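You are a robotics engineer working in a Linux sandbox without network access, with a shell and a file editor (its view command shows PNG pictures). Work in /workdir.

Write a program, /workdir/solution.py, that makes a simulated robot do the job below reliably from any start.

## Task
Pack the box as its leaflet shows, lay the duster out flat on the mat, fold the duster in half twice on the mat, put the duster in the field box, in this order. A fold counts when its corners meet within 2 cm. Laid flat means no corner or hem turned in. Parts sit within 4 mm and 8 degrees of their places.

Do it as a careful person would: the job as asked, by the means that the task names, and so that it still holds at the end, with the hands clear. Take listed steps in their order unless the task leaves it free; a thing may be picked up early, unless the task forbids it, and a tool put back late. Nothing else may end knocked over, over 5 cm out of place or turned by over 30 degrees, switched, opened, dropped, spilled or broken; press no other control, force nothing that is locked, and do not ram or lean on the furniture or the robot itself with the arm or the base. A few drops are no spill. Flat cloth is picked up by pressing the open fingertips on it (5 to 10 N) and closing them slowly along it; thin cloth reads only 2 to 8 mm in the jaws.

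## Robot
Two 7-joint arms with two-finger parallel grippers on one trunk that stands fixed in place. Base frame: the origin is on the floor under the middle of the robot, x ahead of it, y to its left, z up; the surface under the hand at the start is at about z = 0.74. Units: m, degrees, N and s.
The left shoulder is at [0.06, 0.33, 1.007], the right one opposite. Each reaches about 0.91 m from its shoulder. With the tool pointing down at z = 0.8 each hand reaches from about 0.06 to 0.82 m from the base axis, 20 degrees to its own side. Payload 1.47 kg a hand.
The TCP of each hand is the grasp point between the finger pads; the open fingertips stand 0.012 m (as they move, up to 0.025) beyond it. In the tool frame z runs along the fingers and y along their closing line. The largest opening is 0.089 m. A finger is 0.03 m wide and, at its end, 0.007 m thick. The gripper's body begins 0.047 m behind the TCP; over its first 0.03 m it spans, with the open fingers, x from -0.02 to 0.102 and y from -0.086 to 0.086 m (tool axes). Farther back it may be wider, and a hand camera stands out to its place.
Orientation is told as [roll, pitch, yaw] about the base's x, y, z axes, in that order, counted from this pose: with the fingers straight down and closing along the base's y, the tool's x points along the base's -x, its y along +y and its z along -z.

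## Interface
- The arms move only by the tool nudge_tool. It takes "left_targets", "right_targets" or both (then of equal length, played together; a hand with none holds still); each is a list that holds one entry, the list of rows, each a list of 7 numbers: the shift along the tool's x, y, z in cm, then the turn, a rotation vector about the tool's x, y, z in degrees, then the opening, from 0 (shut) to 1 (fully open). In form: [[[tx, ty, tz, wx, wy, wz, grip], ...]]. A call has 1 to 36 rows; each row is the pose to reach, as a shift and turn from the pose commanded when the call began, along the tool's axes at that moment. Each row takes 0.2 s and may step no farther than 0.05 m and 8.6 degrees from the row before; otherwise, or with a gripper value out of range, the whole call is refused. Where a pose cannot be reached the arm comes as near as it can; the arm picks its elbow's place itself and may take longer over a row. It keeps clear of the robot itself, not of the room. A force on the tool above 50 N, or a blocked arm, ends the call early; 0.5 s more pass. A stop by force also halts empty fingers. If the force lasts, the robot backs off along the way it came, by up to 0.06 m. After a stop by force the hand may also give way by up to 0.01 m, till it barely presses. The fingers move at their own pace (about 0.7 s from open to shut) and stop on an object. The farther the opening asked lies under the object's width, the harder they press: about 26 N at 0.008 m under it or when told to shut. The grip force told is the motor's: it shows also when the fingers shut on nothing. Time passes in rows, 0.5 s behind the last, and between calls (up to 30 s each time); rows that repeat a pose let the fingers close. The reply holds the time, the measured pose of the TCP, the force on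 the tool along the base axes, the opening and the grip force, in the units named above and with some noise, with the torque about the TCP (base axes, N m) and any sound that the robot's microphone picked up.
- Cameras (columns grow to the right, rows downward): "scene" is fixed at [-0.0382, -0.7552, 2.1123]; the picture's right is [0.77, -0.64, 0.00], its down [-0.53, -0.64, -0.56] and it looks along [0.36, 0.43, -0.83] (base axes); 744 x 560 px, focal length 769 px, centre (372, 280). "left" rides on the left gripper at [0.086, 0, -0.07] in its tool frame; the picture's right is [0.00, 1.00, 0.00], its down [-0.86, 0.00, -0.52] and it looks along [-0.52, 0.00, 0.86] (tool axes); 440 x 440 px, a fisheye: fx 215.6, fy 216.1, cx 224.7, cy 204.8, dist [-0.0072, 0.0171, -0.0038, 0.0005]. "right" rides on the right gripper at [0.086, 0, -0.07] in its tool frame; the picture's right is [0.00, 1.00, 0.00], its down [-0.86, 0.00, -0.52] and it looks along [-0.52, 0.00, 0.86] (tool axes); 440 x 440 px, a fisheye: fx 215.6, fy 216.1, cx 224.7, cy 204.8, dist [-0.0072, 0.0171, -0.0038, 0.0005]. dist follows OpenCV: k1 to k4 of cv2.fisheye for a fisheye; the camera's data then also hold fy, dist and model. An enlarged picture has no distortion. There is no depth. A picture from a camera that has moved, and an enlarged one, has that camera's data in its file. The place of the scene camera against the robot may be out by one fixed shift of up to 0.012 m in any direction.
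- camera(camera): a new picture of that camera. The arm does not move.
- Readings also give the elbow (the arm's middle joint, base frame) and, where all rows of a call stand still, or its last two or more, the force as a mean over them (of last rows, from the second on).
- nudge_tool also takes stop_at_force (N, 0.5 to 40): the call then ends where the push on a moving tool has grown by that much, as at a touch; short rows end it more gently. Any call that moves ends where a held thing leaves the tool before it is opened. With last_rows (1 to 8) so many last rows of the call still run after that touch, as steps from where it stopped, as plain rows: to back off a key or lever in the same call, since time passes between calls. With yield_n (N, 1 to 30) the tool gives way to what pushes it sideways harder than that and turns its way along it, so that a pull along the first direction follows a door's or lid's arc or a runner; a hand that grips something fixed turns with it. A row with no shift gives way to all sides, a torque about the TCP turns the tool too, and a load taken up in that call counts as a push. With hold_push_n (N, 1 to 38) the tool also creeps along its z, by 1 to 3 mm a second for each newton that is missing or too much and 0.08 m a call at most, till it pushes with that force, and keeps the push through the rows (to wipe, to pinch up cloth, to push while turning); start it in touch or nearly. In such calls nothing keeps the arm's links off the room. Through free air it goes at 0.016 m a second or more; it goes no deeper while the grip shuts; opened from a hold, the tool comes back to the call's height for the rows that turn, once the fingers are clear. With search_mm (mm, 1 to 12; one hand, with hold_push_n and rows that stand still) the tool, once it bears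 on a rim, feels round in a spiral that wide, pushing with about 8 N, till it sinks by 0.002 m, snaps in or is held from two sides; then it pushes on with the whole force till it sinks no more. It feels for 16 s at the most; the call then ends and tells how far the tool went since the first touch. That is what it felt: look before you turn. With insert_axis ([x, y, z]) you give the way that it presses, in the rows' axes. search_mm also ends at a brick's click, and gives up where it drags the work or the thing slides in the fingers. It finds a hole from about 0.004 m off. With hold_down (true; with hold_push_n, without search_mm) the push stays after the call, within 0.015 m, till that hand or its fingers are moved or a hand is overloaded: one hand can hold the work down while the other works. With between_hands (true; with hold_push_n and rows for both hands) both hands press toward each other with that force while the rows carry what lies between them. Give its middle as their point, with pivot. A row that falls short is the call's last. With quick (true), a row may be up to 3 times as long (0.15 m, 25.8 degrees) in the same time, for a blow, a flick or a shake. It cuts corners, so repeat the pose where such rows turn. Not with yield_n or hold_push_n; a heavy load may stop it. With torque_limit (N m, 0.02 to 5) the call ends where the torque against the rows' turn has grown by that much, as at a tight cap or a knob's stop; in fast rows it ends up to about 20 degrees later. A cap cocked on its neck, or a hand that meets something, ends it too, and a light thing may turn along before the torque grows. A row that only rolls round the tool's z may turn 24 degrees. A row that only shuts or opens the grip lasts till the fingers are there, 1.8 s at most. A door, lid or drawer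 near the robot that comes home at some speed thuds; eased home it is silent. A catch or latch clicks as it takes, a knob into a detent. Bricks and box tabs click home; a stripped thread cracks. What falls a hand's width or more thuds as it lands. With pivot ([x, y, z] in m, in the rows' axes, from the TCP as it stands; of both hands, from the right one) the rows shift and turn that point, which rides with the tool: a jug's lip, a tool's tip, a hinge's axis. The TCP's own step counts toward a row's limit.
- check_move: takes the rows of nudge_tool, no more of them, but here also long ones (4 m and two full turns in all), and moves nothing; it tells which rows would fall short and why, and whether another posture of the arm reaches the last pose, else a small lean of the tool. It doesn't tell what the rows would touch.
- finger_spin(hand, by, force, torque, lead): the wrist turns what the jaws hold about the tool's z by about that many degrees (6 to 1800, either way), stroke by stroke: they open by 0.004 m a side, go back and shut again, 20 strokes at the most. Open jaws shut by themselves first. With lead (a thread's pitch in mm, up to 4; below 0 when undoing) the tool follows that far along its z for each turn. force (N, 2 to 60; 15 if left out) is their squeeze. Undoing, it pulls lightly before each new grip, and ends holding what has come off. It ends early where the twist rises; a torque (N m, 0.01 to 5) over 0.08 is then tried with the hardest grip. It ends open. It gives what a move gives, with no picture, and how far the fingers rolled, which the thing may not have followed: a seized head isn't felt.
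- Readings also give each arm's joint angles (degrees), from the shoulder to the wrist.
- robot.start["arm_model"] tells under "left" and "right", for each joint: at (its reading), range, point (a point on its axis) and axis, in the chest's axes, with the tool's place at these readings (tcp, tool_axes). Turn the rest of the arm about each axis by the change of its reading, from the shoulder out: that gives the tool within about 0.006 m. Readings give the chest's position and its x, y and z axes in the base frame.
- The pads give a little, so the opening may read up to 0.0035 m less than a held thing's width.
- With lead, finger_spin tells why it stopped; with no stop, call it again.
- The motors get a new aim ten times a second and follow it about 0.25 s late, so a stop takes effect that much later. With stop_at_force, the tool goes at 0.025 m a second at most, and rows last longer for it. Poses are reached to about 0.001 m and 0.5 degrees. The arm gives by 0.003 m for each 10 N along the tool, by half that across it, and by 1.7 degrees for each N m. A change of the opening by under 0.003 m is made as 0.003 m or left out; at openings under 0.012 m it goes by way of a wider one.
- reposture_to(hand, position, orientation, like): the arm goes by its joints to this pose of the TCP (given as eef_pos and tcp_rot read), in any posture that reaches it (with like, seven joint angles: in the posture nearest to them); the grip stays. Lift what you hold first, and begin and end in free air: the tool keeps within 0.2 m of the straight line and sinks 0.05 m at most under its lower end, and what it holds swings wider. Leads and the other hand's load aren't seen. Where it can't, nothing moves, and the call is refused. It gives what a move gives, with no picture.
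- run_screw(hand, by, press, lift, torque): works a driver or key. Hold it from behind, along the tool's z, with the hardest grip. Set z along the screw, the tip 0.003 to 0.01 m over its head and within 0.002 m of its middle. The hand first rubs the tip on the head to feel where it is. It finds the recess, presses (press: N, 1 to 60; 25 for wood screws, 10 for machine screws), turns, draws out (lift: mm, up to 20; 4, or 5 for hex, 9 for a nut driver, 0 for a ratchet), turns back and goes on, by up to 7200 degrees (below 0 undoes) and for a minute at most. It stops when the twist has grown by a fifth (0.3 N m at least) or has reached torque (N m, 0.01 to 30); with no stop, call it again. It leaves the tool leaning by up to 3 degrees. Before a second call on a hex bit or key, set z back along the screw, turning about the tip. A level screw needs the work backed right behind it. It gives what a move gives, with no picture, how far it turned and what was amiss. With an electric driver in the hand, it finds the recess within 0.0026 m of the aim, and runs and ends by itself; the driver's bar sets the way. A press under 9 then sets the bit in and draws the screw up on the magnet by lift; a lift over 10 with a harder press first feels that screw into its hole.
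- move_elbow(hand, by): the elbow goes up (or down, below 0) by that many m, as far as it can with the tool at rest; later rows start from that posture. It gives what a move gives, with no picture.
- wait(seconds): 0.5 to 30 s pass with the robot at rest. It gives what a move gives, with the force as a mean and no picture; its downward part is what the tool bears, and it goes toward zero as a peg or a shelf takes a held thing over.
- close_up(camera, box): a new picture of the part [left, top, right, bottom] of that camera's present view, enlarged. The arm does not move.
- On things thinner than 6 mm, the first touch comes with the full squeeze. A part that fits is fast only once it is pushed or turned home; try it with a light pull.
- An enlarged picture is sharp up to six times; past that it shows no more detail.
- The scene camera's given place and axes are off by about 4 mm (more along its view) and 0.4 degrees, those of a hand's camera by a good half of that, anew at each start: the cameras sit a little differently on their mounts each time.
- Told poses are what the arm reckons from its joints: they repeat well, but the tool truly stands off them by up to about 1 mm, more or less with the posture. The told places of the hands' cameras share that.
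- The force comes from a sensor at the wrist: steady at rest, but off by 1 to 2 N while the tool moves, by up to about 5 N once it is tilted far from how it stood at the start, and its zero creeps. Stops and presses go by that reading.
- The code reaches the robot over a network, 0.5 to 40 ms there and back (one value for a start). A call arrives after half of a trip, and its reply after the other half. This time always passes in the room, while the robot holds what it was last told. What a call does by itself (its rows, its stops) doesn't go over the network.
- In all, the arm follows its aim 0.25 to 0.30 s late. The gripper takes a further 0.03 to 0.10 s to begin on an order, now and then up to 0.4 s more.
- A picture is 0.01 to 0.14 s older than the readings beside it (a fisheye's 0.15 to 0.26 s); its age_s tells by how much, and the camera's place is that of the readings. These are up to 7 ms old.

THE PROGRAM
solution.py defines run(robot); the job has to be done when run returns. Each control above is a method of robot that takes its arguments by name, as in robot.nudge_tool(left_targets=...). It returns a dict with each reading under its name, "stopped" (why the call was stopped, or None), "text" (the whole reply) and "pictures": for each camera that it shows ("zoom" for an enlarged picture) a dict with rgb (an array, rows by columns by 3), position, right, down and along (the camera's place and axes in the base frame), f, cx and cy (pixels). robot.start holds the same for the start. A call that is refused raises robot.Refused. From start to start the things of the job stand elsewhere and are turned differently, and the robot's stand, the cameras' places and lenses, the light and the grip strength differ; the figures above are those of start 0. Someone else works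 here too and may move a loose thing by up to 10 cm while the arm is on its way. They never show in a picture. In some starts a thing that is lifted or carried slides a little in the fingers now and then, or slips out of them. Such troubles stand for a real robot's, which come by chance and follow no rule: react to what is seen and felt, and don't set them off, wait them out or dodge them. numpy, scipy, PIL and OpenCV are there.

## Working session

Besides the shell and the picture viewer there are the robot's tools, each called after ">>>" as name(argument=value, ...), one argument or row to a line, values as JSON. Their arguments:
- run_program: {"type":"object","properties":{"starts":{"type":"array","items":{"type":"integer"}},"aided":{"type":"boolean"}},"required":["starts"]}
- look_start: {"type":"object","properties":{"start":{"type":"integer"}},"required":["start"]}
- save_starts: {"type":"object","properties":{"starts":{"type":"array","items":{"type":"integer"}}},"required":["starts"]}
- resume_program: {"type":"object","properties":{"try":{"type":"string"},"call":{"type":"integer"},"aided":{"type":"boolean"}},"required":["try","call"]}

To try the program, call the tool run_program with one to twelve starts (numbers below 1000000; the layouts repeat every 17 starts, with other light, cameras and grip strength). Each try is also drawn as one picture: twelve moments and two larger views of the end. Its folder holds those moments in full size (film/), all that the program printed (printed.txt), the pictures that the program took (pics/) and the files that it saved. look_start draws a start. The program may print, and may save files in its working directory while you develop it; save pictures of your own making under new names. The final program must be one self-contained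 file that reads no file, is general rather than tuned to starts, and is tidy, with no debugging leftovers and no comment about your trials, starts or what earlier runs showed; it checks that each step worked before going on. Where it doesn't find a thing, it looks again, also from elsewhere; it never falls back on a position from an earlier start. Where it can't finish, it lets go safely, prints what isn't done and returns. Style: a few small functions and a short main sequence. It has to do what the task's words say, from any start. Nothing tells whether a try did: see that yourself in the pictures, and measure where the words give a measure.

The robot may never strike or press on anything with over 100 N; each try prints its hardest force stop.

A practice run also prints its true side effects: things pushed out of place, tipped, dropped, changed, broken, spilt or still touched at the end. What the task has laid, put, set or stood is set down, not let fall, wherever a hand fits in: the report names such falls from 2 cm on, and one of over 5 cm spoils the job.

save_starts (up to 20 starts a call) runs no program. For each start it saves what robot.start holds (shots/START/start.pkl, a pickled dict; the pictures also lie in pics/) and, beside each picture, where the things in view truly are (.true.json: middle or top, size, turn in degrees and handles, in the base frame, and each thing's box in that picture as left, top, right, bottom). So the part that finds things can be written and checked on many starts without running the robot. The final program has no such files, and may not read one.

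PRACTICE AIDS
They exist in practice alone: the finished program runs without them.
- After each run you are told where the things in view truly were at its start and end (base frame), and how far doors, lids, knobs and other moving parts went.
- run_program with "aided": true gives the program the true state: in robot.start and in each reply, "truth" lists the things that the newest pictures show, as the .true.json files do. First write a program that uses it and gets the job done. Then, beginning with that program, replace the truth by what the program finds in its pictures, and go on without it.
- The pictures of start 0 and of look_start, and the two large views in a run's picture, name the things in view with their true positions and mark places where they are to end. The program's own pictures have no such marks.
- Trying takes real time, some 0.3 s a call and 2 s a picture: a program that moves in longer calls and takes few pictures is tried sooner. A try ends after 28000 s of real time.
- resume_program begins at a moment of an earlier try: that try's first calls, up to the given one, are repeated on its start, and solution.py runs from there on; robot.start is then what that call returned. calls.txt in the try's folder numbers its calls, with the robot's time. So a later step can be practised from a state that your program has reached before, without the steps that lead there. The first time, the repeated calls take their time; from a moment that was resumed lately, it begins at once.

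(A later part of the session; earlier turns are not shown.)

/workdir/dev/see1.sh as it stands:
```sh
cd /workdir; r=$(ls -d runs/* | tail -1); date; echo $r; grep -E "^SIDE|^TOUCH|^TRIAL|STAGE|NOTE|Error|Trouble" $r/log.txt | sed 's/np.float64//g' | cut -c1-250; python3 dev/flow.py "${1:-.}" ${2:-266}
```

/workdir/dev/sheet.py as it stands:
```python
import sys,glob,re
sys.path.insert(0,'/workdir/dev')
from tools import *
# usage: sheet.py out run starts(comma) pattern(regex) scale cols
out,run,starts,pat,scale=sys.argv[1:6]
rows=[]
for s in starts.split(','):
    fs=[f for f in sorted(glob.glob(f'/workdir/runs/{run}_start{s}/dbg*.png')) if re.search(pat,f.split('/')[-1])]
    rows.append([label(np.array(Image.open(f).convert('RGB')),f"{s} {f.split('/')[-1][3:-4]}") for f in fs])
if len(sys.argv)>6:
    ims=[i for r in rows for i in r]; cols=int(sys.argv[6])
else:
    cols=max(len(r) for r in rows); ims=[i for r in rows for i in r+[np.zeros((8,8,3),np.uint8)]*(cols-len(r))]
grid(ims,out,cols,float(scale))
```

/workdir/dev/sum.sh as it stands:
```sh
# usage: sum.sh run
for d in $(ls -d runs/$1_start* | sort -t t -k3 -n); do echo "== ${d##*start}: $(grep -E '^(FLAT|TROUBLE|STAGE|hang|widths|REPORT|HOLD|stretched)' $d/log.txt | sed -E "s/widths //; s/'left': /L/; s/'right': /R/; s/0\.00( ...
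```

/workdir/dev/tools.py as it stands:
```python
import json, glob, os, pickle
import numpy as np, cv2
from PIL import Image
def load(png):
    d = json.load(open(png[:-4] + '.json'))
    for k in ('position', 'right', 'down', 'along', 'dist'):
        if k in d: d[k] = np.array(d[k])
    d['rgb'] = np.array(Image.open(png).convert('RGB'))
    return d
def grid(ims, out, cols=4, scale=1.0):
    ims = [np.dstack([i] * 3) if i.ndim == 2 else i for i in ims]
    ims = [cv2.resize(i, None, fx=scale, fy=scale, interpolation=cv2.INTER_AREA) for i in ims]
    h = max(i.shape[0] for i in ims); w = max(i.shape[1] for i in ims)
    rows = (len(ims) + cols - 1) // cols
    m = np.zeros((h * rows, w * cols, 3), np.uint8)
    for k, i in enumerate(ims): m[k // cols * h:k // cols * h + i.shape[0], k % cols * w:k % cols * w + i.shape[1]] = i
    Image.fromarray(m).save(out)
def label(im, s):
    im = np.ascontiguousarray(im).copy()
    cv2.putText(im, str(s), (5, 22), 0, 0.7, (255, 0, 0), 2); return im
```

>>> run_program(
  starts=[0,1,2,3,4,6,7,8,11,13,14,15],
  aided=true,
)

```text
start 0: the program ran to its end; ended at 295 s after 173 calls; force stops 0; side effects: none; picture: runs/065_start0/film.png
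truly, at the start (base frame, m): flight pack middle [0.559, -0.413, 0.795], turned 65.0 degrees; flight pack middle [0.641, -0.461, 0.795], turned 174.0 degrees; glue bottle middle [0.597, -0.539, 0.791], turned -156.0 degrees; propeller tube middle [0.635, -0.395, 0.807], turned -169.0 degrees; cell checker middle [0.542, -0.545, 0.778], turned 3.0 degrees; duster middle [0.694, 0.086, 0.761], its own corners [[0.65, 0.173, 0.741], [0.605, 0.092, 0.754], [0.756, -0.012, 0.8], [0.741, 0.162, 0.745]], 17% lying open; mat top [0.482, 0.024, 0.74], turned -90.0 degrees; field box top [0.343, -0.421, 0.746], turned -90.0 degrees; charging chart middle [0.243, -0.764, 0.873], turned 0.0 degrees; field box middle [0.375, -0.421, 0.763], turned -90.0 degrees
truly, at the end (base frame, m): flight pack middle [0.559, -0.413, 0.795], turned 65.0 degrees; flight pack middle [0.641, -0.461, 0.795], turned 174.0 degrees; glue bottle middle [0.597, -0.539, 0.791], turned -156.0 degrees; propeller tube middle [0.635, -0.395, 0.807], turned -169.0 degrees; cell checker middle [0.542, -0.545, 0.778], turned 3.0 degrees; duster middle [0.348, -0.43, 0.75], its own corners [[0.425, -0.332, 0.747], [0.422, -0.324, 0.752], [0.409, -0.317, 0.751], [0.414, -0.337, 0.76]], 27% lying open; mat top [0.482, 0.024, 0.74], turned -90.0 degrees; field box top [0.343, -0.421, 0.746], turned -90.0 degrees; field box middle [0.375, -0.421, 0.763], turned -90.0 degrees; folded teal t-shirt middle [0.378, 0.461, 0.771], turned -89.0 degrees; folded teal t-shirt middle [0.376, 0.453, 0.75], turned -91.0 degrees; charging chart middle [0.243, -0.764, 0.873], turned 0.0 degrees

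start 1: the program ran to its end; ended at 269 s after 158 calls; force stops 0; side effects: none; picture: runs/065_start1/film.png
truly, at the start (base frame, m): flight pack middle [0.572, -0.334, 0.795], turned -120.0 degrees; flight pack middle [0.675, -0.358, 0.795], turned 35.0 degrees; glue bottle middle [0.562, -0.432, 0.791], turned 102.0 degrees; propeller tube middle [0.646, -0.458, 0.807], turned 151.0 degrees; cell checker middle [0.619, -0.533, 0.778], turned 120.0 degrees; duster middle [0.592, 0.066, 0.761], its own corners [[0.542, 0.159, 0.741], [0.497, 0.099, 0.747], [0.696, -0.058, 0.741], [0.589, 0.12, 0.749]], 20% lying open; mat top [0.482, 0.024, 0.74], turned -90.0 degrees; field box top [0.343, -0.421, 0.746], turned -90.0 degrees; charging chart middle [0.243, -0.764, 0.873], turned 0.0 degrees; field box middle [0.375, -0.421, 0.763], turned -90.0 degrees
truly, at the end (base frame, m): flight pack middle [0.572, -0.334, 0.795], turned -120.0 degrees; flight pack middle [0.675, -0.358, 0.795], turned 35.0 degrees; glue bottle middle [0.562, -0.432, 0.791], turned 102.0 degrees; propeller tube middle [0.646, -0.458, 0.807], turned 151.0 degrees; cell checker middle [0.619, -0.533, 0.778], turned 120.0 degrees; duster middle [0.349, -0.425, 0.75], its own corners [[0.435, -0.335, 0.747], [0.42, -0.318, 0.747], [0.417, -0.317, 0.752], [0.414, -0.333, 0.761]], 28% lying open; mat top [0.482, 0.024, 0.74], turned -90.0 degrees; field box top [0.343, -0.421, 0.746], turned -90.0 degrees; field box middle [0.375, -0.421, 0.763], turned -90.0 degrees; folded teal t-shirt middle [0.378, 0.461, 0.771], turned -89.0 degrees; folded teal t-shirt middle [0.376, 0.453, 0.75], turned -91.0 degrees

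start 2: the program ran to its end; ended at 282 s after 162 calls; force stops 0; side effects: none; picture: runs/065_start2/film.png
truly, at the start (base frame, m): flight pack middle [0.556, -0.217, 0.795], turned -31.0 degrees; flight pack middle [0.603, -0.375, 0.795], turned -69.0 degrees; glue bottle middle [0.565, -0.317, 0.791], turned 136.0 degrees; propeller tube middle [0.665, -0.21, 0.807], turned 82.0 degrees; cell checker middle [0.558, -0.449, 0.778], turned 124.0 degrees; duster middle [0.619, 0.193, 0.762], its own corners [[0.566, 0.287, 0.741], [0.531, 0.225, 0.753], [0.707, 0.058, 0.744], [0.609, 0.256, 0.763]], 20% lying open; mat top [0.482, 0.124, 0.74], turned -90.0 degrees; field box top [0.343, -0.321, 0.746], turned -90.0 degrees; charging chart middle [0.243, -0.664, 0.873], turned 0.0 degrees; field box middle [0.375, -0.321, 0.763], turned -90.0 degrees
truly, at the end (base frame, m): flight pack middle [0.556, -0.217, 0.795], turned -31.0 degrees; flight pack middle [0.603, -0.375, 0.795], turned -69.0 degrees; glue bottle middle [0.565, -0.317, 0.791], turned 136.0 degrees; propeller tube middle [0.665, -0.21, 0.807], turned 82.0 degrees; cell checker middle [0.558, -0.449, 0.778], turned 124.0 degrees; duster middle [0.348, -0.326, 0.75], its own corners [[0.426, -0.233, 0.747], [0.412, -0.217, 0.747], [0.418, -0.223, 0.747], [0.403, -0.237, 0.758]], 27% lying open; mat top [0.482, 0.124, 0.74], turned -90.0 degrees; field box top [0.343, -0.321, 0.746], turned -90.0 degrees; field box middle [0.375, -0.321, 0.763], turned -90.0 degrees; folded teal t-shirt middle [0.378, 0.561, 0.771], turned -89.0 degrees; folded teal t-shirt middle [0.376, 0.553, 0.75], turned -91.0 degrees; charging chart middle [0.243, -0.664, 0.873], turned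 0.0 degrees

start 3: the program ran to its end; ended at 284 s after 167 calls; force stops 0; side effects: none; picture: runs/065_start3/film.png
truly, at the start (base frame, m): flight pack middle [0.554, -0.442, 0.795], turned -119.0 degrees; flight pack middle [0.633, -0.552, 0.795], turned -25.0 degrees; glue bottle middle [0.626, -0.492, 0.791], turned 41.0 degrees; propeller tube middle [0.604, -0.364, 0.807], turned 176.0 degrees; cell checker middle [0.622, -0.287, 0.778], turned -72.0 degrees; duster middle [0.666, 0.005, 0.762], its own corners [[0.605, 0.087, 0.741], [0.569, 0.022, 0.747], [0.776, -0.113, 0.746], [0.716, 0.078, 0.741]], 19% lying open; mat top [0.482, 0.024, 0.74], turned -90.0 degrees; field box top [0.344, -0.421, 0.746], turned -90.0 degrees; charging chart middle [0.243, -0.764, 0.873], turned 0.0 degrees; field box middle [0.375, -0.421, 0.763], turned -90.0 degrees; folded teal t-shirt middle [0.378, 0.461, 0.771], turned -89.0 degrees
truly, at the end (base frame, m): flight pack middle [0.554, -0.442, 0.795], turned -119.0 degrees; flight pack middle [0.633, -0.552, 0.795], turned -25.0 degrees; glue bottle middle [0.626, -0.492, 0.791], turned 41.0 degrees; propeller tube middle [0.604, -0.364, 0.807], turned 176.0 degrees; cell checker middle [0.622, -0.287, 0.778], turned -72.0 degrees; duster middle [0.349, -0.428, 0.75], its own corners [[0.431, -0.336, 0.747], [0.415, -0.323, 0.747], [0.424, -0.324, 0.748], [0.42, -0.332, 0.763]], 26% lying open; mat top [0.482, 0.024, 0.74], turned -90.0 degrees; field box top [0.343, -0.421, 0.746], turned -90.0 degrees; field box middle [0.375, -0.421, 0.763], turned -90.0 degrees; folded teal t-shirt middle [0.378, 0.461, 0.771], turned -89.0 degrees; folded teal t-shirt middle [0.376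, 0.453, 0.75], turned -91.0 degrees

start 4: the program ran to its end; ended at 258 s after 151 calls; force stops 0; side effects: none; picture: runs/065_start4/film.png
truly, at the start (base frame, m): flight pack middle [0.573, -0.399, 0.795], turned -76.0 degrees; flight pack middle [0.629, -0.392, 0.795], turned -90.0 degrees; glue bottle middle [0.649, -0.498, 0.791], turned 60.0 degrees; propeller tube middle [0.657, -0.307, 0.807], turned -171.0 degrees; cell checker middle [0.582, -0.488, 0.778], turned 131.0 degrees; duster middle [0.688, 0.021, 0.763], its own corners [[0.624, 0.107, 0.741], [0.597, 0.017, 0.748], [0.799, -0.068, 0.741], [0.64, 0.078, 0.784]], 18% lying open; mat top [0.482, 0.024, 0.74], turned -90.0 degrees; field box top [0.343, -0.421, 0.746], turned -90.0 degrees; field box middle [0.375, -0.421, 0.763], turned -90.0 degrees; field box leaflet middle [0.861, -0.318, 0.873], turned -95.0 degrees; teal t-shirt middle [0.881, 0.114, 0.779], its own corners (two of the hem, then the upper outer ends) [[0.8, 0.119, 0.746], [0.876, 0.137, 0.745], [0.897, 0.015, 0.745], [0.82, 0.187, 0.747]], the middle of its top edge [0.973, 0.061, 0.746], 17% lying open; laundry tub middle [0.872, 0.104, 0.782], turned -90.0 degrees; folded teal t-shirt middle [0.378, 0.461, 0.771], turned -89.0 degrees; folded teal t-shirt middle [0.376, 0.453, 0.75], turned -91.0 degrees
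truly, at the end (base frame, m): flight pack middle [0.573, -0.399, 0.795], turned -76.0 degrees; flight pack middle [0.629, -0.392, 0.795], turned -90.0 degrees; glue bottle middle [0.649, -0.498, 0.791], turned 60.0 degrees; propeller tube middle [0.657, -0.307, 0.807], turned -171.0 degrees; cell checker middle [0.582, -0.488, 0.778], turned 131.0 degrees; duster middle [0.348, -0.424, 0.751], its own corners [[0.431, -0.324, 0.751], [0.412, -0.322, 0.751], [0.428, -0.335, 0.747], [0.423, -0.325, 0.748]], 26% lying open; mat top [0.482, 0.024, 0.74], turned -90.0 degrees; field box top [0.343, -0.421, 0.746], turned -90.0 degrees; field box middle [0.375, -0.421, 0.763], turned -90.0 degrees; folded teal t-shirt middle [0.378, 0.461, 0.771], turned -89.0 degrees; folded teal t-shirt middle [0.376, 0.453, 0.75], turned -91.0 degrees; carton of wheels middle [0.937, 0.31, 1.236], turned -88.0 degrees

start 6: the program ran to its end; ended at 454 s after 227 calls; force stops 0; side effects: none; picture: runs/065_start6/film.png
truly, at the start (base frame, m): flight pack middle [0.563, -0.31, 0.795], turned 49.0 degrees; flight pack middle [0.556, -0.393, 0.795], turned 65.0 degrees; glue bottle middle [0.686, -0.542, 0.791], turned -160.0 degrees; propeller tube middle [0.649, -0.461, 0.807], turned 117.0 degrees; cell checker middle [0.677, -0.316, 0.778], turned -128.0 degrees; duster middle [0.652, 0.01, 0.763], its own corners [[0.598, 0.089, 0.741], [0.559, 0.022, 0.747], [0.758, -0.084, 0.763], [0.623, 0.066, 0.781]], 18% lying open; mat top [0.482, 0.024, 0.74], turned -90.0 degrees; field box top [0.343, -0.421, 0.746], turned -90.0 degrees; charging chart middle [0.243, -0.764, 0.873], turned 0.0 degrees; field box middle [0.375, -0.421, 0.763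], turned -90.0 degrees
truly, at the end (base frame, m): flight pack middle [0.563, -0.31, 0.795], turned 49.0 degrees; flight pack middle [0.556, -0.393, 0.795], turned 65.0 degrees; glue bottle middle [0.686, -0.542, 0.791], turned -160.0 degrees; propeller tube middle [0.649, -0.461, 0.807], turned 117.0 degrees; cell checker middle [0.677, -0.316, 0.778], turned -128.0 degrees; duster middle [0.371, 0.025, 0.749], its own corners [[0.292, -0.156, 0.757], [0.529, -0.108, 0.741], [0.404, 0.009, 0.764], [0.283, 0.188, 0.741]], 39% lying open; mat top [0.482, 0.024, 0.74], turned -90.0 degrees; field box top [0.343, -0.421, 0.746], turned -90.0 degrees; field box middle [0.375, -0.421, 0.763], turned -90.0 degrees; carton of clevises middle [0.937, 0.116, 1.224], turned -93.0 degrees

start 7: the program ran to its end; ended at 252 s after 152 calls; force stops 0; side effects: none; picture: runs/065_start7/film.png
truly, at the start (base frame, m): flight pack middle [0.472, -0.585, 0.795], turned -90.0 degrees; flight pack middle [0.597, -0.318, 0.795], turned 163.0 degrees; glue bottle middle [0.671, -0.346, 0.791], turned 14.0 degrees; propeller tube middle [0.554, -0.459, 0.807], turned 107.0 degrees; cell checker middle [0.664, -0.404, 0.778], turned 81.0 degrees; duster middle [0.58, 0.056, 0.76], its own corners [[0.527, 0.15, 0.741], [0.481, 0.082, 0.748], [0.683, -0.082, 0.741], [0.572, 0.126, 0.747]], 20% lying open; mat top [0.482, 0.024, 0.74], turned -90.0 degrees; field box top [0.343, -0.421, 0.746], turned -90.0 degrees; charging chart middle [0.243, -0.764, 0.873], turned 0.0 degrees; field box middle [0.375, -0.421, 0.763], turned -90.0 degrees
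truly, at the end (base frame, m): flight pack middle [0.472, -0.585, 0.795], turned -90.0 degrees; flight pack middle [0.597, -0.318, 0.795], turned 163.0 degrees; glue bottle middle [0.671, -0.346, 0.791], turned 14.0 degrees; propeller tube middle [0.554, -0.459, 0.807], turned 107.0 degrees; cell checker middle [0.664, -0.404, 0.778], turned 81.0 degrees; duster middle [0.346, -0.437, 0.751], its own corners [[0.42, -0.325, 0.751], [0.43, -0.364, 0.747], [0.413, -0.339, 0.747], [0.406, -0.333, 0.752]], 27% lying open; mat top [0.482, 0.024, 0.74], turned -90.0 degrees; field box top [0.343, -0.421, 0.746], turned -90.0 degrees; field box middle [0.375, -0.421, 0.763], turned -90.0 degrees; folded teal t-shirt middle [0.378, 0.461, 0.771], turned -89.0 degrees; folded teal t-shirt middle [0.376, 0.453, 0.75], turned -91.0 degrees

start 8: the program ran to its end; ended at 361 s after 183 calls; force stops 0; side effects: none; picture: runs/065_start8/film.png
truly, at the start (base frame, m): flight pack middle [0.686, -0.327, 0.795], turned -131.0 degrees; flight pack middle [0.547, -0.287, 0.795], turned 8.0 degrees; glue bottle middle [0.567, -0.233, 0.791], turned 123.0 degrees; propeller tube middle [0.64, -0.191, 0.807], turned -92.0 degrees; cell checker middle [0.679, -0.441, 0.778], turned 87.0 degrees; duster middle [0.673, 0.103, 0.763], its own corners [[0.62, 0.199, 0.741], [0.57, 0.119, 0.751], [0.777, 0.001, 0.741], [0.668, 0.119, 0.791]], 17% lying open; mat top [0.482, 0.124, 0.74], turned -90.0 degrees; field box top [0.343, -0.321, 0.746], turned -90.0 degrees; charging chart middle [0.243, -0.664, 0.873], turned 0.0 degrees; teal t-shirt middle [0.881, 0.214, 0.779], its own corners (two of the hem, then the upper outer ends) [[0.8, 0.219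, 0.746], [0.876, 0.237, 0.745], [0.897, 0.115, 0.745], [0.82, 0.287, 0.747]], the middle of its top edge [0.973, 0.161, 0.746], 17% lying open; laundry tub middle [0.872, 0.204, 0.782], turned -90.0 degrees; field box middle [0.375, -0.321, 0.763], turned -90.0 degrees; folded teal t-shirt middle [0.378, 0.561, 0.771], turned -89.0 degrees; folded teal t-shirt middle [0.376, 0.553, 0.75], turned -91.0 degrees; carton of clevises middle [0.937, 0.216, 1.224], turned -93.0 degrees; carton of hinges middle [0.937, 0.305, 1.239], turned -91.0 degrees
truly, at the end (base frame, m): flight pack middle [0.686, -0.327, 0.795], turned -131.0 degrees; flight pack middle [0.547, -0.287, 0.795], turned 8.0 degrees; glue bottle middle [0.567, -0.233, 0.791], turned 123.0 degrees; propeller tube middle [0.64, -0.191, 0.807], turned -92.0 degrees; cell checker middle [0.679, -0.441, 0.778], turned 87.0 degrees; duster middle [0.378, 0.046, 0.748], its own corners [[0.374, 0.021, 0.756], [0.33, 0.277, 0.747], [0.287, -0.116, 0.741], [0.529, -0.117, 0.75]], 43% lying open; mat top [0.482, 0.124, 0.74], turned -90.0 degrees; field box top [0.343, -0.321, 0.746], turned -90.0 degrees; field box middle [0.375, -0.321, 0.763], turned -90.0 degrees

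start 11: the program ran to its end; ended at 283 s after 164 calls; force stops 0; side effects: none; picture: runs/065_start11/film.png
truly, at the start (base frame, m): flight pack middle [0.565, -0.413, 0.795], turned 140.0 degrees; flight pack middle [0.63, -0.5, 0.795], turned -115.0 degrees; glue bottle middle [0.603, -0.306, 0.791], turned 177.0 degrees; propeller tube middle [0.642, -0.443, 0.807], turned 72.0 degrees; cell checker middle [0.551, -0.535, 0.778], turned -132.0 degrees; duster middle [0.612, 0.044, 0.761], its own corners [[0.545, 0.13, 0.741], [0.513, 0.06, 0.741], [0.718, -0.068, 0.751], [0.62, 0.104, 0.741]], 19% lying open; mat top [0.482, 0.024, 0.74], turned -90.0 degrees; field box top [0.343, -0.421, 0.746], turned -90.0 degrees; charging chart middle [0.243, -0.764, 0.873], turned 0.0 degrees; field box middle [0.375, -0.421, 0.763], turned -90.0 degrees
truly, at the end (base frame, m): flight pack middle [0.565, -0.413, 0.795], turned 140.0 degrees; flight pack middle [0.63, -0.5, 0.795], turned -115.0 degrees; glue bottle middle [0.603, -0.306, 0.791], turned 177.0 degrees; propeller tube middle [0.642, -0.443, 0.807], turned 72.0 degrees; cell checker middle [0.551, -0.535, 0.778], turned -132.0 degrees; duster middle [0.348, -0.423, 0.75], its own corners [[0.416, -0.312, 0.752], [0.415, -0.326, 0.756], [0.426, -0.331, 0.751], [0.412, -0.317, 0.747]], 27% lying open; mat top [0.482, 0.024, 0.74], turned -90.0 degrees; field box top [0.343, -0.421, 0.746], turned -90.0 degrees; field box middle [0.375, -0.421, 0.763], turned -90.0 degrees; folded teal t-shirt middle [0.378, 0.461, 0.771], turned -89.0 degrees; folded teal t-shirt middle [0.376, 0.453, 0.75], turned -91.0 degrees; carton of wheels middle [0.937, 0.31, 1.236], turned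 -88.0 degrees

start 13: the program ran to its end; ended at 360 s after 180 calls; force stops 0; side effects: none; picture: runs/065_start13/film.png
truly, at the start (base frame, m): flight pack middle [0.55, -0.445, 0.795], turned -122.0 degrees; flight pack middle [0.637, -0.526, 0.795], turned -45.0 degrees; glue bottle middle [0.576, -0.573, 0.791], turned 91.0 degrees; propeller tube middle [0.627, -0.343, 0.807], turned 84.0 degrees; cell checker middle [0.632, -0.464, 0.778], turned -45.0 degrees; duster middle [0.625, 0.031, 0.759], its own corners [[0.564, 0.107, 0.741], [0.533, 0.048, 0.741], [0.745, -0.055, 0.741], [0.608, 0.099, 0.741]], 20% lying open; mat top [0.482, 0.024, 0.74], turned -90.0 degrees; field box top [0.344, -0.421, 0.746], turned -90.0 degrees; field box middle [0.375, -0.421, 0.763], turned -90.0 degrees
truly, at the end (base frame, m): flight pack middle [0.55, -0.445, 0.795], turned -122.0 degrees; flight pack middle [0.637, -0.526, 0.795], turned -45.0 degrees; glue bottle middle [0.576, -0.573, 0.791], turned 91.0 degrees; propeller tube middle [0.627, -0.343, 0.807], turned 84.0 degrees; cell checker middle [0.632, -0.464, 0.778], turned -45.0 degrees; duster middle [0.384, 0.007, 0.746], its own corners [[0.323, 0.211, 0.741], [0.274, -0.009, 0.748], [0.576, -0.161, 0.741], [0.272, -0.157, 0.759]], 58% lying open; mat top [0.482, 0.024, 0.74], turned -90.0 degrees; field box top [0.344, -0.421, 0.746], turned -90.0 degrees; field box middle [0.375, -0.421, 0.763], turned -90.0 degrees; carton of clevises middle [0.937, 0.116, 1.224], turned -93.0 degrees

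start 14: the program ran to its end; ended at 300 s after 186 calls; force stops 0; side effects: none; picture: runs/065_start14/film.png
truly, at the start (base frame, m): flight pack middle [0.612, -0.393, 0.795], turned 9.0 degrees; flight pack middle [0.591, -0.238, 0.795], turned 98.0 degrees; glue bottle middle [0.561, -0.406, 0.791], turned 103.0 degrees; propeller tube middle [0.614, -0.47, 0.807], turned 176.0 degrees; cell checker middle [0.616, -0.285, 0.778], turned -98.0 degrees; duster middle [0.607, 0.072, 0.762], its own corners [[0.548, 0.163, 0.741], [0.511, 0.102, 0.744], [0.703, -0.046, 0.742], [0.595, 0.109, 0.802]], 21% lying open; mat top [0.482, 0.074, 0.74], turned -90.0 degrees; field box top [0.343, -0.371, 0.746], turned -90.0 degrees; charging chart middle [0.243, -0.714, 0.873], turned 0.0 degrees; field box middle [0.375, -0.371, 0.763], turned -90.0 degrees
truly, at the end (base frame, m): flight pack middle [0.612, -0.393, 0.795], turned 9.0 degrees; flight pack middle [0.591, -0.238, 0.795], turned 98.0 degrees; glue bottle middle [0.561, -0.406, 0.791], turned 103.0 degrees; propeller tube middle [0.614, -0.47, 0.807], turned 176.0 degrees; cell checker middle [0.616, -0.285, 0.778], turned -98.0 degrees; duster middle [0.352, -0.383, 0.75], its own corners [[0.429, -0.287, 0.747], [0.423, -0.28, 0.747], [0.426, -0.278, 0.749], [0.418, -0.293, 0.753]], 27% lying open; mat top [0.482, 0.074, 0.74], turned -90.0 degrees; field box top [0.343, -0.371, 0.746], turned -90.0 degrees; field box middle [0.375, -0.371, 0.763], turned -90.0 degrees; folded teal t-shirt middle [0.378, 0.511, 0.771], turned -89.0 degrees; folded teal t-shirt middle [0.376, 0.503, 0.75], turned -91.0 degrees; charging chart middle [0.243, -0.714, 0.873], turned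 0.0 degrees

start 15: the program ran to its end; ended at 450 s after 255 calls; force stops 0; side effects: none; picture: runs/065_start15/film.png
truly, at the start (base frame, m): flight pack middle [0.558, -0.376, 0.795], turned 163.0 degrees; flight pack middle [0.67, -0.433, 0.795], turned 2.0 degrees; glue bottle middle [0.695, -0.307, 0.791], turned 88.0 degrees; propeller tube middle [0.64, -0.329, 0.807], turned -62.0 degrees; cell checker middle [0.545, -0.591, 0.778], turned 18.0 degrees; duster middle [0.614, 0.017, 0.761], its own corners [[0.553, 0.107, 0.741], [0.524, 0.035, 0.745], [0.737, -0.085, 0.741], [0.591, 0.059, 0.781]], 18% lying open; mat top [0.482, 0.024, 0.74], turned -90.0 degrees; field box top [0.344, -0.421, 0.746], turned -90.0 degrees; field box middle [0.375, -0.421, 0.763], turned -90.0 degrees
truly, at the end (base frame, m): flight pack middle [0.558, -0.376, 0.795], turned 163.0 degrees; flight pack middle [0.67, -0.433, 0.795], turned 2.0 degrees; glue bottle middle [0.695, -0.307, 0.791], turned 88.0 degrees; propeller tube middle [0.64, -0.329, 0.807], turned -62.0 degrees; cell checker middle [0.545, -0.591, 0.778], turned 18.0 degrees; duster middle [0.351, -0.426, 0.75], its own corners [[0.431, -0.336, 0.75], [0.418, -0.323, 0.747], [0.419, -0.317, 0.759], [0.404, -0.328, 0.772]], 26% lying open; mat top [0.482, 0.024, 0.74], turned -90.0 degrees; field box top [0.343, -0.421, 0.746], turned -90.0 degrees; field box middle [0.375, -0.421, 0.763], turned -90.0 degrees; folded teal t-shirt middle [0.378, 0.461, 0.771], turned -89.0 degrees; folded teal t-shirt middle [0.376, 0.453, 0.75], turned -91.0 degrees
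```

```bash
cd /workdir; sh dev/sum.sh 065 | cut -c1-170; python3 dev/folds.py 065 | cut -c1-300
```

```text
== 0: 
  None 5 s 0.205 off 114 gaps [14,221,116,326] true [66,250,143,338] 0.17 0.81 L95 h0.33 R35 h0.44 L27 h0.44 R73 h0.43 L35 s0.421 R25 s0.362 
  unfurled 144 s 0.815 off 70 gaps [14,8,61,35] true [9,0,117,32] 0.81 0.761 H 0.013 (L89.32289470798366,R89.32289470798366,0.38,1) L27,R32 
  redrawn 178 s 1.002 off 12 gaps [5,16,6,7] true [-2,11,0,-5] 0.98 0.75 
  ironed 200 s 1.013 off 4 gaps [1,3,3,1] true [-2,-2,-4,4] 1.0 0.749 L27,R27 
  fold 232 s [0.417 0.157] d [3,10] top 0.751 open 0.51 L35,R45 
  fold 266 s [0.217 0.165] d [9,23,27,27,46,49] top 0.764 open 0.28 R47 4 
  stowed 295 s d [9,14,17,17,22,22] top 0.765 open 0.27 
== 1: 
  None 4 s 0.184 off 114 gaps [7,127,226,355] true [91,130,214,367] 0.2 0.812 L61 h0.34 R31 h0.52 L03 L2 s0.458 R24 s0.331 
  unfurled 118 s 0.818 off 84 gaps [97,4,39,2] true [134,-3,33,2] 0.81 0.775 H 0.013 (L92.07903457383719,R92.07903457383719,0.38,1) L2,R27 
  redrawn 151 s 0.997 off 12 gaps [4,18,7,2] true [-4,9,-3,-5] 0.98 0.753 
  ironed 174 s 1.023 off 3 gaps [1,2,3,0] true [-4,1,-3,1] 1.0 0.752 L24,R24 
  fold 200 s [0.415 0.157] d [3,13] top 0.753 open 0.51 L51,R37 
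  fold 239 s [0.213 0.162] d [4,19,20,31,37,38] top 0.762 open 0.27 R65 27 
  stowed 269 s d [5,18,21,22,25,25] top 0.776 open 0.28 
== 2: 
  None 5 s 0.191 off 127 gaps [307,327,18,42] true [336,399,28,29] 0.2 0.819 L75 h0.34 R43 h0.41 L2 h0.50 R17 s0.497 R32 s0.351 
  unfurled 130 s 0.867 off 66 gaps [68,5,24,9] true [64,-5,18,3] 0.85 0.764 H 0.029 (L93.71117174271839,R93.71117174271839,0.38,1) L23,R23 
  redrawn 161 s 0.978 off 18 gaps [18,6,6,3] true [11,8,-3,-2] 0.95 0.76 
  ironed 185 s 1.018 off 7 gaps [0,7,5,0] true [-5,6,-3,1] 0.98 0.752 L29,R43 
  fold 218 s [0.419 0.158] d [5,15] top 0.757 open 0.51 L49,R23 
  fold 253 s [0.216 0.161] d [8,15,23,24,25,29] top 0.765 open 0.26 R81 32 
  stowed 282 s d [8,12,21,23,24,25] top 0.775 open 0.27 
== 3: 
  None 5 s 0.184 off 136 gaps [325,66,298,19] true [333,56,283,15] 0.19 0.811 L65 h0.31 R24 h0.45 L41 h0.49 R24 s0.465 R24 s0.345 
  unfurled 128 s 0.833 off 66 gaps [84,8,42,2] true [80,3,59,1] 0.83 0.771 H 0.017 (L87.76223089406541,R87.76223089406541,0.38,1) L16,R19 L27 
  redrawn 164 s 0.987 off 6 gaps [5,9,6,2] true [-2,8,2,0] 0.99 0.758 
  ironed 188 s 1.0 off 3 gaps [2,3,4,1] true [5,-1,3,0] 1.0 0.753 L27,R27 
  fold 221 s [0.413 0.156] d [6,14] top 0.758 open 0.51 L35,R32 
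  fold 254 s [0.212 0.16 ] d [9,16,18,18,20,20] top 0.765 open 0.27 R59 41 
  stowed 284 s d [9,13,17,19,19,20] top 0.769 open 0.26 
== 4: 
  None 5 s 0.176 off 98 gaps [4,105,252,346] true [112,135,246,339] 0.18 0.802 L8 h0.27 R36 h0.46 L32 h0.51 R32 s0.464 R27 s0.356 
  unfurled 127 s 0.975 off 17 gaps [9,0,0,9] true [2,1,5,12] 0.95 0.757 
  ironed 152 s 1.025 off 5 gaps [4,1,2,1] true [-3,-1,-4,3] 1.0 0.758 L24,R32 
  fold 192 s [0.419 0.156] d [9,10] top 0.753 open 0.51 L48,R2 
  fold 229 s [0.209 0.16 ] d [9,12,12,13,17,21] top 0.762 open 0.26 R44 36 
  stowed 258 s d [8,11,11,12,19,21] top 0.771 open 0.26 
== 6: 
  None 4 s 0.183 off 121 gaps [149,301,19,218] true [159,301,33,247] 0.18 0.808 L89 h0.32 R35 h0.42 L32 h0.40 R27 h0.50 L19 s0.495 R27 s0.374 
  unfurled 153 s 0.378 off 135 gaps [273,59,49,5] true [306,63,45,27] 0.39 0.768 R43 h0.22 L32 h0.46 R49 h0.42 L89 h0.46 R32 s0.458 R24 s0.356 
  unfurled 309 s 0.39 off 155 gaps [250,117,57,17] true [298,143,56,13] 0.39 0.778 R27 h0.36 L81 h0.44 R35 h0.41 L81 h0.45 R41 s0.46 R27 s0.356 
  unfurled 453 s 0.386 off 149 gaps [110,3,167,66] true [168,3,161,67] 0.39 0.77 !! the duster does not lie flat 
== 7: 
  None 5 s 0.183 off 112 gaps [26,215,141,344] true [76,200,131,373] 0.2 0.809 L71 h0.37 R44 h0.48 L27 s0.398 R31 s0.39 
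  unfurled 100 s 0.671 off 119 gaps [64,1,127,23] true [58,0,153,18] 0.69 0.769 H 0.031 (L-26.189899755556894,R-26.189899755556894,0.29,1) L24,R24 
  redrawn 125 s 0.975 off 8 gaps [11,7,7,7] true [8,1,-2,8] 0.98 0.755 
  ironed 148 s 0.991 off 6 gaps [8,3,0,4] true [-2,5,-2,-2] 1.0 0.75 L24,R24 
  fold 185 s [0.414 0.155] d [9,12] top 0.754 open 0.51 L85,R2 
  fold 221 s [0.212 0.161] d [16,21,22,32,32,47] top 0.765 open 0.27 R95 37 
  stowed 252 s d [10,16,16,30,39,40] top 0.773 open 0.27 
== 8: 
  None 6 s 0.174 off 129 gaps [168,332,1,210] true [172,328,0,217] 0.17 0.835 L61 h0.36 R61 h0.50 L8 s0.475 R29 !! a hand was stopped on its way 
  failed 100 s 0.298 off 117 gaps [18,49,189,238] true [65,36,208,249] 0.31 0.775 L58 h0.22 !! a hand was stopped on its way 
  failed 136 s 0.161 off 117 gaps [313,19,338,87] true [338,62,347,134] 0.18 0.826 L45 h0.40 R45 h0.50 L29 s0.476 R19 s0.355 
  unfurled 238 s 0.384 off 150 gaps [253,52,67,12] true [242,43,71,11] 0.4 0.785 L8 h0.22 R45 h0.42 L19 h0.55 R35 s0.505 R26 s0.396 
  unfurled 361 s 0.419 off 155 gaps [269,49,28,4] true [280,60,38,14] 0.43 0.769 !! the duster does not lie flat 
== 11: 
  None 5 s 0.179 off 126 gaps [336,67,304,5] true [396,65,316,-3] 0.19 0.805 L0.0108 h0.38 R27 h0.46 L24 h0.51 R4 s0.483 R32 s0.354 
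  unfurled 125 s 0.928 off 38 gaps [40,4,27,2] true [39,0,30,6] 0.9 0.768 H 0.031 (L-2.8150100567187906,R-2.8150100567187906,0.29,1) L27,R76 
  redrawn 153 s 1.014 off 9 gaps [12,3,4,7] true [11,1,0,8] 0.98 0.766 
  ironed 176 s 1.033 off 5 gaps [3,1,3,2] true [-1,0,1,3] 0.99 0.763 L24,R24 
  fold 215 s [0.421 0.157] d [6,7] top 0.753 open 0.51 L76,R36 
  fold 251 s [0.217 0.165] d [13,15,15,17,24,25] top 0.764 open 0.27 R68 36 
  stowed 283 s d [8,13,13,14,20,21] top 0.772 open 0.27 
== 13: 
  None 5 s 0.193 off 155 gaps [221,254,2,204] true [230,244,21,242] 0.2 0.8 L71 h0.33 R48 h0.37 L37 h0.44 R28 h0.45 L32 s0.463 R21 s0.363 
  unfurled 150 s 0.428 off 155 gaps [262,74,34,2] true [308,67,32,8] 0.44 0.782 R55 h0.26 L48 h0.50 R28 s0.489 R23 s0.383 
  unfurled 259 s 0.377 off 155 gaps [242,126,12,18] true [279,123,7,12] 0.39 0.777 R37 h0.43 L21 h0.48 R28 s0.495 R28 s0.365 
  unfurled 360 s 0.573 off 155 gaps [232,17,23,3] true [278,8,49,5] 0.58 0.771 !! the duster does not lie flat 
== 14: 
  None 4 s 0.197 off 133 gaps [276,328,11,72] true [321,376,7,67] 0.21 0.82 L89 h0.35 R32 h0.47 L65 h0.47 R36 s0.413 R32 s0.344 
  unfurled 119 s 0.79 off 78 gaps [97,11,41,7] true [97,0,74,-4] 0.79 0.775 H 0.033 (L87.92560724697798,R87.92560724697798,0.38,1) L19,R29 
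  redrawn 151 s 0.94 off 42 gaps [32,15,8,2] true [22,12,-3,-5] 0.94 0.764 
  ironed 174 s 0.999 off 7 gaps [1,9,3,3] true [3,6,-2,0] 1.0 0.753 L4,R29 
  fold 208 s [0.414 0.155] d [8,13] top 0.759 open 0.51 L4,R0.0 
  fold 234 s [0.389 0.156] d [8,13] top 0.76 open 0.48 L76,R36 
  fold 270 s [0.21  0.157] d [4,15,15,18,21,22] top 0.761 open 0.26 R6 36 
  stowed 300 s d [4,9,9,13,15,17] top 0.764 open 0.27 
== 15: 
  None 6 s 0.163 off 116 gaps [320,167,219,10] true [318,149,232,9] 0.18 0.815 L9 h0.38 R0.0 R0.0 R2 h0.47 L27 h0.51 R27 s0.49 R23 s0.378 
  unfurled 152 s 0.363 off 135 gaps [269,79,38,1] true [308,82,38,20] 0.37 0.771 R82 h0.43 L43 h0.41 R43 h0.41 L2 h0.47 R82 s0.461 R35 s0.335 
  unfurled 294 s 0.901 off 47 gaps [52,3,33,6] true [58,-4,43,0] 0.89 0.762 H 0.051 (L-3.4868589462959676,R-3.4868589462959676,0.29,1) L31,R27 
  redrawn 322 s 0.993 off 18 gaps [26,6,1,10] true [32,1,-5,0] 0.98 0.76 
  ironed 344 s 1.021 off 6 gaps [6,1,1,2] true [7,2,-3,-2] 1.0 0.758 L23,R31 
  fold 380 s [0.418 0.155] d [6,18] top 0.759 open 0.5 L2,R31 
  fold 419 s [0.213 0.161] d [9,16,21,24,26,26] top 0.765 open 0.26 R39 35 
  stowed 450 s d [13,18,22,24,29,35] top 0.772 open 0.26 
065_0 fold1 417x157 s3 a12 [-3,0,2] [-8,0,6] | fold 217x165 s11 max 50 [[-13,-11,0],[-16,-12,9],[23,17,1],[6,6,11]] | stowed 217x165 s11 max 22 [[-4,-8,6],[4,-4,11],[10,8,10],[-10,4,19]]
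065_1 fold1 415x157 s3 a12 [-2,-2,2] [-7,2,12] | fold 213x162 s9 max 38 [[-18,-18,0],[8,9,0],[12,6,1],[-2,3,16]] | stowed 213x162 s9 max 26 [[-9,-14,6],[8,2,6],[9,4,11],[-7,8,20]]
065_2 fold1 419x158 s4 a12 [-3,1,4] [-13,8,5] | fold 216x161 s7 max 29 [[-12,-8,0],[9,12,0],[13,-2,0],[-10,-2,5]] | stowed 216x161 s7 max 26 [[-6,-11,6],[10,3,6],[4,-3,6],[-10,12,17]]
065_3 fold1 413x156 s9 a12 [-2,0,6] [-6,-1,13] | fold 212x160 s5 max 21 [[-9,-7,0],[5,9,0],[8,0,1],[-4,-3,15]] | stowed 212x160 s5 max 21 [[-7,-8,6],[6,8,6],[5,-2,7],[-3,2,22]]
065_4 fold1 419x156 s4 a12 [-6,-2,9] [-7,-3,6] | fold 209x160 s5 max 21 [[4,-7,8],[4,10,8],[-7,-6,0],[-2,3,6]] | stowed 209x160 s5 max 21 [[2,-8,10],[4,12,10],[-8,-4,6],[2,0,7]]
065_7 fold1 414x155 s7 a12 [-6,-6,4] [12,3,2] | fold 212x161 s9 max 48 [[20,-12,0],[4,-9,5],[-23,9,0],[-2,12,0]] | stowed 212x161 s9 max 40 [[15,-3,10],[-24,-13,6],[1,4,6],[7,11,11]]
065_11 fold1 421x157 s3 a13 [-7,-4,1] [-7,-2,1] | fold 217x165 s8 max 25 [[8,-6,0],[-2,-11,11],[-3,4,2],[-3,13,12]] | stowed 217x165 s8 max 21 [[10,1,11],[-4,2,15],[-10,-9,10],[4,5,6]]
065_14 fold1 414x155 s8 a12 [-3,1,8] [-14,-2,1] | fold1 389x156 s9 a13 [-2,-1,8] [-13,-3,1] | fold 210x157 s5 max 22 [[-9,-10,0],[7,4,0],[10,1,2],[-8,5,6]] | stowed 210x157 s5 max 17 [[-2,-5,6],[4,1,6],[6,-2,8],[-8,6,12]]
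065_15 fold1 418x155 s5 a12 [-7,-2,1] [-11,5,14] | fold 213x161 s12 max 26 [[-6,5,0],[3,4,0],[10,-9,6],[-7,0,24]] | stowed 213x161 s12 max 36 [[-10,-13,9],[3,0,6],[9,-1,18],[-2,14,31]]
```

```bash
cd /workdir; for s in 0 1 2 3 4 7 11 14 15; do echo "== $s"; grep '^TRACE' runs/065_start$s/log.txt | sed 's/TRACE //; s/, /,/g' | cut -c1-150; done
```

```text
== 0
flat 1.2 [[-211,-161,1],[-204,156,7],[211,156,1],[203,-156,9]] hands [[192.0,0.0],[-192.0,-0.0]]
pinch1 1.2 [[-209,-142,1],[-205,139,7],[214,140,1],[207,-138,9]] hands [[192.0,0.0],[-192.0,-0.0]]
hang1 12 [[-211,14,21],[-202,36,23],[209,31,20],[203,-3,17]] hands [[192.3,0.3],[-192.3,-0.3]]
strip 12.5 [[-209,-71,3],[-206,-70,1],[212,-70,5],[203,-70,11]] hands [[0.3,72.8],[-0.3,-72.8]]
pinch2 12.5 [[-191,-72,2],[-194,-69,1],[196,-68,5],[183,-68,11]] hands [[0.3,72.8],[-0.3,-72.8]]
hang2 12.5 [[-32,-85,19],[-5,-83,26],[-23,-64,1],[44,-78,25]] hands [[1.2,77.1],[-1.2,-77.1]]
== 1
flat 2.0 [[-211,-158,6],[-207,159,1],[208,160,1],[202,-154,12]] hands [[192.1,-0.0],[-192.1,0.0]]
pinch1 2.0 [[-212,-140,4],[-208,141,1],[211,140,1],[202,-139,12]] hands [[192.1,-0.0],[-192.1,0.0]]
hang1 12 [[-213,-29,25],[-208,-2,19],[208,-3,16],[200,-19,18]] hands [[192.6,0.2],[-192.6,-0.2]]
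strip 12.5 [[-211,-70,8],[-208,-68,6],[208,-70,1],[202,-67,13]] hands [[0.0,73.4],[-0.0,-73.4]]
pinch2 12.5 [[-190,-72,8],[-190,-72,6],[194,-68,1],[187,-65,14]] hands [[0.0,73.4],[-0.0,-73.4]]
hang2 12.5 [[-37,-79,23],[-4,-72,2],[1,-70,1],[41,-82,34]] hands [[0.8,76.5],[-0.8,-76.5]]
== 2
flat -0.1 [[-210,-161,2],[-207,154,1],[208,155,7],[196,-150,1]] hands [[193.2,0.0],[-193.2,-0.0]]
pinch1 -0.1 [[-211,-142,4],[-207,138,2],[211,136,7],[197,-134,1]] hands [[193.2,0.0],[-193.2,-0.0]]
hang1 12 [[-214,-14,22],[-209,1,17],[204,-1,12],[193,-17,23]] hands [[193.5,0.4],[-193.5,-0.4]]
strip 12.1 [[-210,-72,5],[-207,-72,1],[209,-71,1],[196,-63,6]] hands [[-1.0,73.5],[1.0,-73.5]]
pinch2 12.1 [[-191,-74,5],[-189,-74,1],[193,-68,1],[178,-61,6]] hands [[-1.0,73.5],[1.0,-73.5]]
hang2 12.1 [[-21,-86,17],[-3,-72,1],[-2,-75,3],[13,-75,32]] hands [[-0.0,77.5],[0.0,-77.5]]
== 3
flat -3.3 [[-209,-158,6],[-207,159,3],[210,160,1],[202,-155,13]] hands [[191.2,-0.0],[-191.2,0.0]]
pinch1 -3.3 [[-209,-139,8],[-207,142,3],[212,140,1],[204,-138,13]] hands [[191.2,-0.0],[-191.2,0.0]]
hang1 12 [[-208,-35,26],[-206,-9,16],[210,1,17],[201,-35,22]] hands [[191.3,0.0],[-191.3,-0.0]]
strip 12.3 [[-207,-69,7],[-205,-69,1],[211,-69,1],[204,-70,14]] hands [[-1.1,73.2],[1.1,-73.2]]
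pinch2 12.3 [[-187,-72,7],[-189,-70,1],[195,-67,1],[188,-66,14]] hands [[-1.1,73.2],[1.1,-73.2]]
hang2 12.3 [[-44,-58,17],[-11,-58,1],[3,-67,1],[15,-75,21]] hands [[-1.4,75.7],[1.4,-75.7]]
== 4
flat 91.6 [[210,160,5],[206,-158,1],[-209,-158,6],[-199,152,18]] hands [[192.5,-0.0],[-192.5,0.0]]
pinch1 91.6 [[212,140,5],[207,-142,1],[-211,-141,6],[-200,133,18]] hands [[192.5,-0.0],[-192.5,0.0]]
hang1 12 [[209,2,18],[202,-26,16],[-210,-24,21],[-197,8,23]] hands [[193.0,0.2],[-193.0,-0.2]]
strip 12.1 [[211,-67,2],[205,-70,8],[-211,-67,10],[-206,-66,1]] hands [[1.2,72.5],[-1.2,-72.5]]
pinch2 12.1 [[193,-69,1],[184,-71,7],[-190,-68,9],[-187,-65,1]] hands [[1.2,72.5],[-1.2,-72.5]]
hang2 12.1 [[-11,-70,3],[28,-49,3],[-30,-59,8],[-12,-68,2]] hands [[1.1,76.6],[-1.1,-76.6]]
== 7
flat 91.4 [[208,160,1],[201,-151,1],[-210,-159,1],[-206,158,6]] hands [[190.1,-0.0],[-190.1,0.0]]
pinch1 91.4 [[211,141,1],[202,-134,1],[-210,-141,1],[-206,138,6]] hands [[190.1,-0.0],[-190.1,0.0]]
hang1 12 [[211,-7,22],[196,-14,25],[-214,-15,21],[-201,6,20]] hands [[190.4,0.1],[-190.4,-0.1]]
strip 12.3 [[212,-64,4],[200,-67,2],[-210,-71,5],[-204,-65,1]] hands [[1.1,71.9],[-1.1,-71.9]]
pinch2 12.3 [[194,-68,3],[181,-70,2],[-189,-70,5],[-187,-65,1]] hands [[1.1,71.9],[-1.1,-71.9]]
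hang2 12.3 [[17,-65,2],[24,-68,22],[-19,-55,4],[0,-53,4]] hands [[1.4,74.8],[-1.4,-74.8]]
== 11
flat 90.5 [[211,160,9],[207,-157,1],[-209,-156,1],[-197,153,23]] hands [[193.3,-0.0],[-193.3,0.0]]
pinch1 90.5 [[211,139,8],[207,-140,1],[-211,-142,1],[-198,132,23]] hands [[193.3,-0.0],[-193.3,0.0]]
hang1 12 [[210,5,20],[203,-9,19],[-213,-10,21],[-196,17,24]] hands [[193.8,0.2],[-193.8,-0.2]]
strip 12.7 [[211,-66,1],[205,-67,2],[-212,-67,4],[-205,-63,3]] hands [[-0.3,72.8],[0.3,-72.8]]
pinch2 12.7 [[192,-67,1],[181,-69,3],[-195,-63,6],[-192,-62,4]] hands [[-0.3,72.8],[0.3,-72.8]]
hang2 12.7 [[2,-64,1],[11,-67,14],[-16,-59,7],[-2,-54,2]] hands [[-0.6,76.3],[0.6,-76.3]]
== 14
flat -0.3 [[-210,-161,6],[-207,157,1],[210,159,3],[196,-147,1]] hands [[190.1,-0.0],[-190.1,0.0]]
pinch1 -0.3 [[-209,-141,6],[-208,140,1],[211,142,4],[198,-131,1]] hands [[190.1,-0.0],[-190.1,0.0]]
hang1 12 [[-210,-34,24],[-206,-2,13],[208,6,18],[192,-2,25]] hands [[191.1,-0.3],[-191.1,0.3]]
strip 12.1 [[-210,-71,9],[-207,-71,1],[211,-65,3],[198,-67,4]] hands [[-1.2,72.0],[1.2,-72.0]]
pinch2 12.1 [[-201,-61,9],[-200,-61,1],[205,-51,4],[192,-54,5]] hands [[-1.2,72.0],[1.2,-72.0]]
strip 13.1 [[-204,-62,9],[-202,-61,1],[204,-58,4],[191,-61,5]] hands [[-0.6,71.6],[0.6,-71.6]]
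pinch2 13.1 [[-188,-68,9],[-188,-67,1],[190,-62,4],[177,-64,5]] hands [[-0.6,71.6],[0.6,-71.6]]
hang2 13.1 [[-37,-57,11],[-16,-54,1],[-8,-52,1],[3,-52,18]] hands [[-0.8,75.9],[0.8,-75.9]]
== 15
flat 86.0 [[-212,-157,1],[-207,154,7],[208,160,1],[198,-151,18]] hands [[193.3,-0.0],[-193.3,0.0]]
pinch1 86.0 [[-214,-138,1],[-207,135,8],[209,141,1],[197,-134,18]] hands [[193.3,-0.0],[-193.3,0.0]]
hang1 12 [[-215,-27,24],[-206,-10,20],[208,-20,19],[194,-35,26]] hands [[193.4,0.9],[-193.4,-0.9]]
strip 12.3 [[-211,-66,7],[-205,-64,6],[211,-69,5],[199,-64,19]] hands [[2.1,72.2],[-2.1,-72.2]]
pinch2 12.3 [[-191,-67,8],[-189,-65,6],[193,-70,5],[179,-64,19]] hands [[2.1,72.2],[-2.1,-72.2]]
hang2 12.3 [[-8,-48,3],[-2,-58,1],[26,-64,4],[45,-59,21]] hands [[2.6,76.4],[-2.6,-76.4]]
```

```bash
cd /workdir; python3 dev/sheet.py tmp/m.png 065 0,1,2,3,7 '_in|pinched|hang|corner' 0.42
```

```text
(no output)
```

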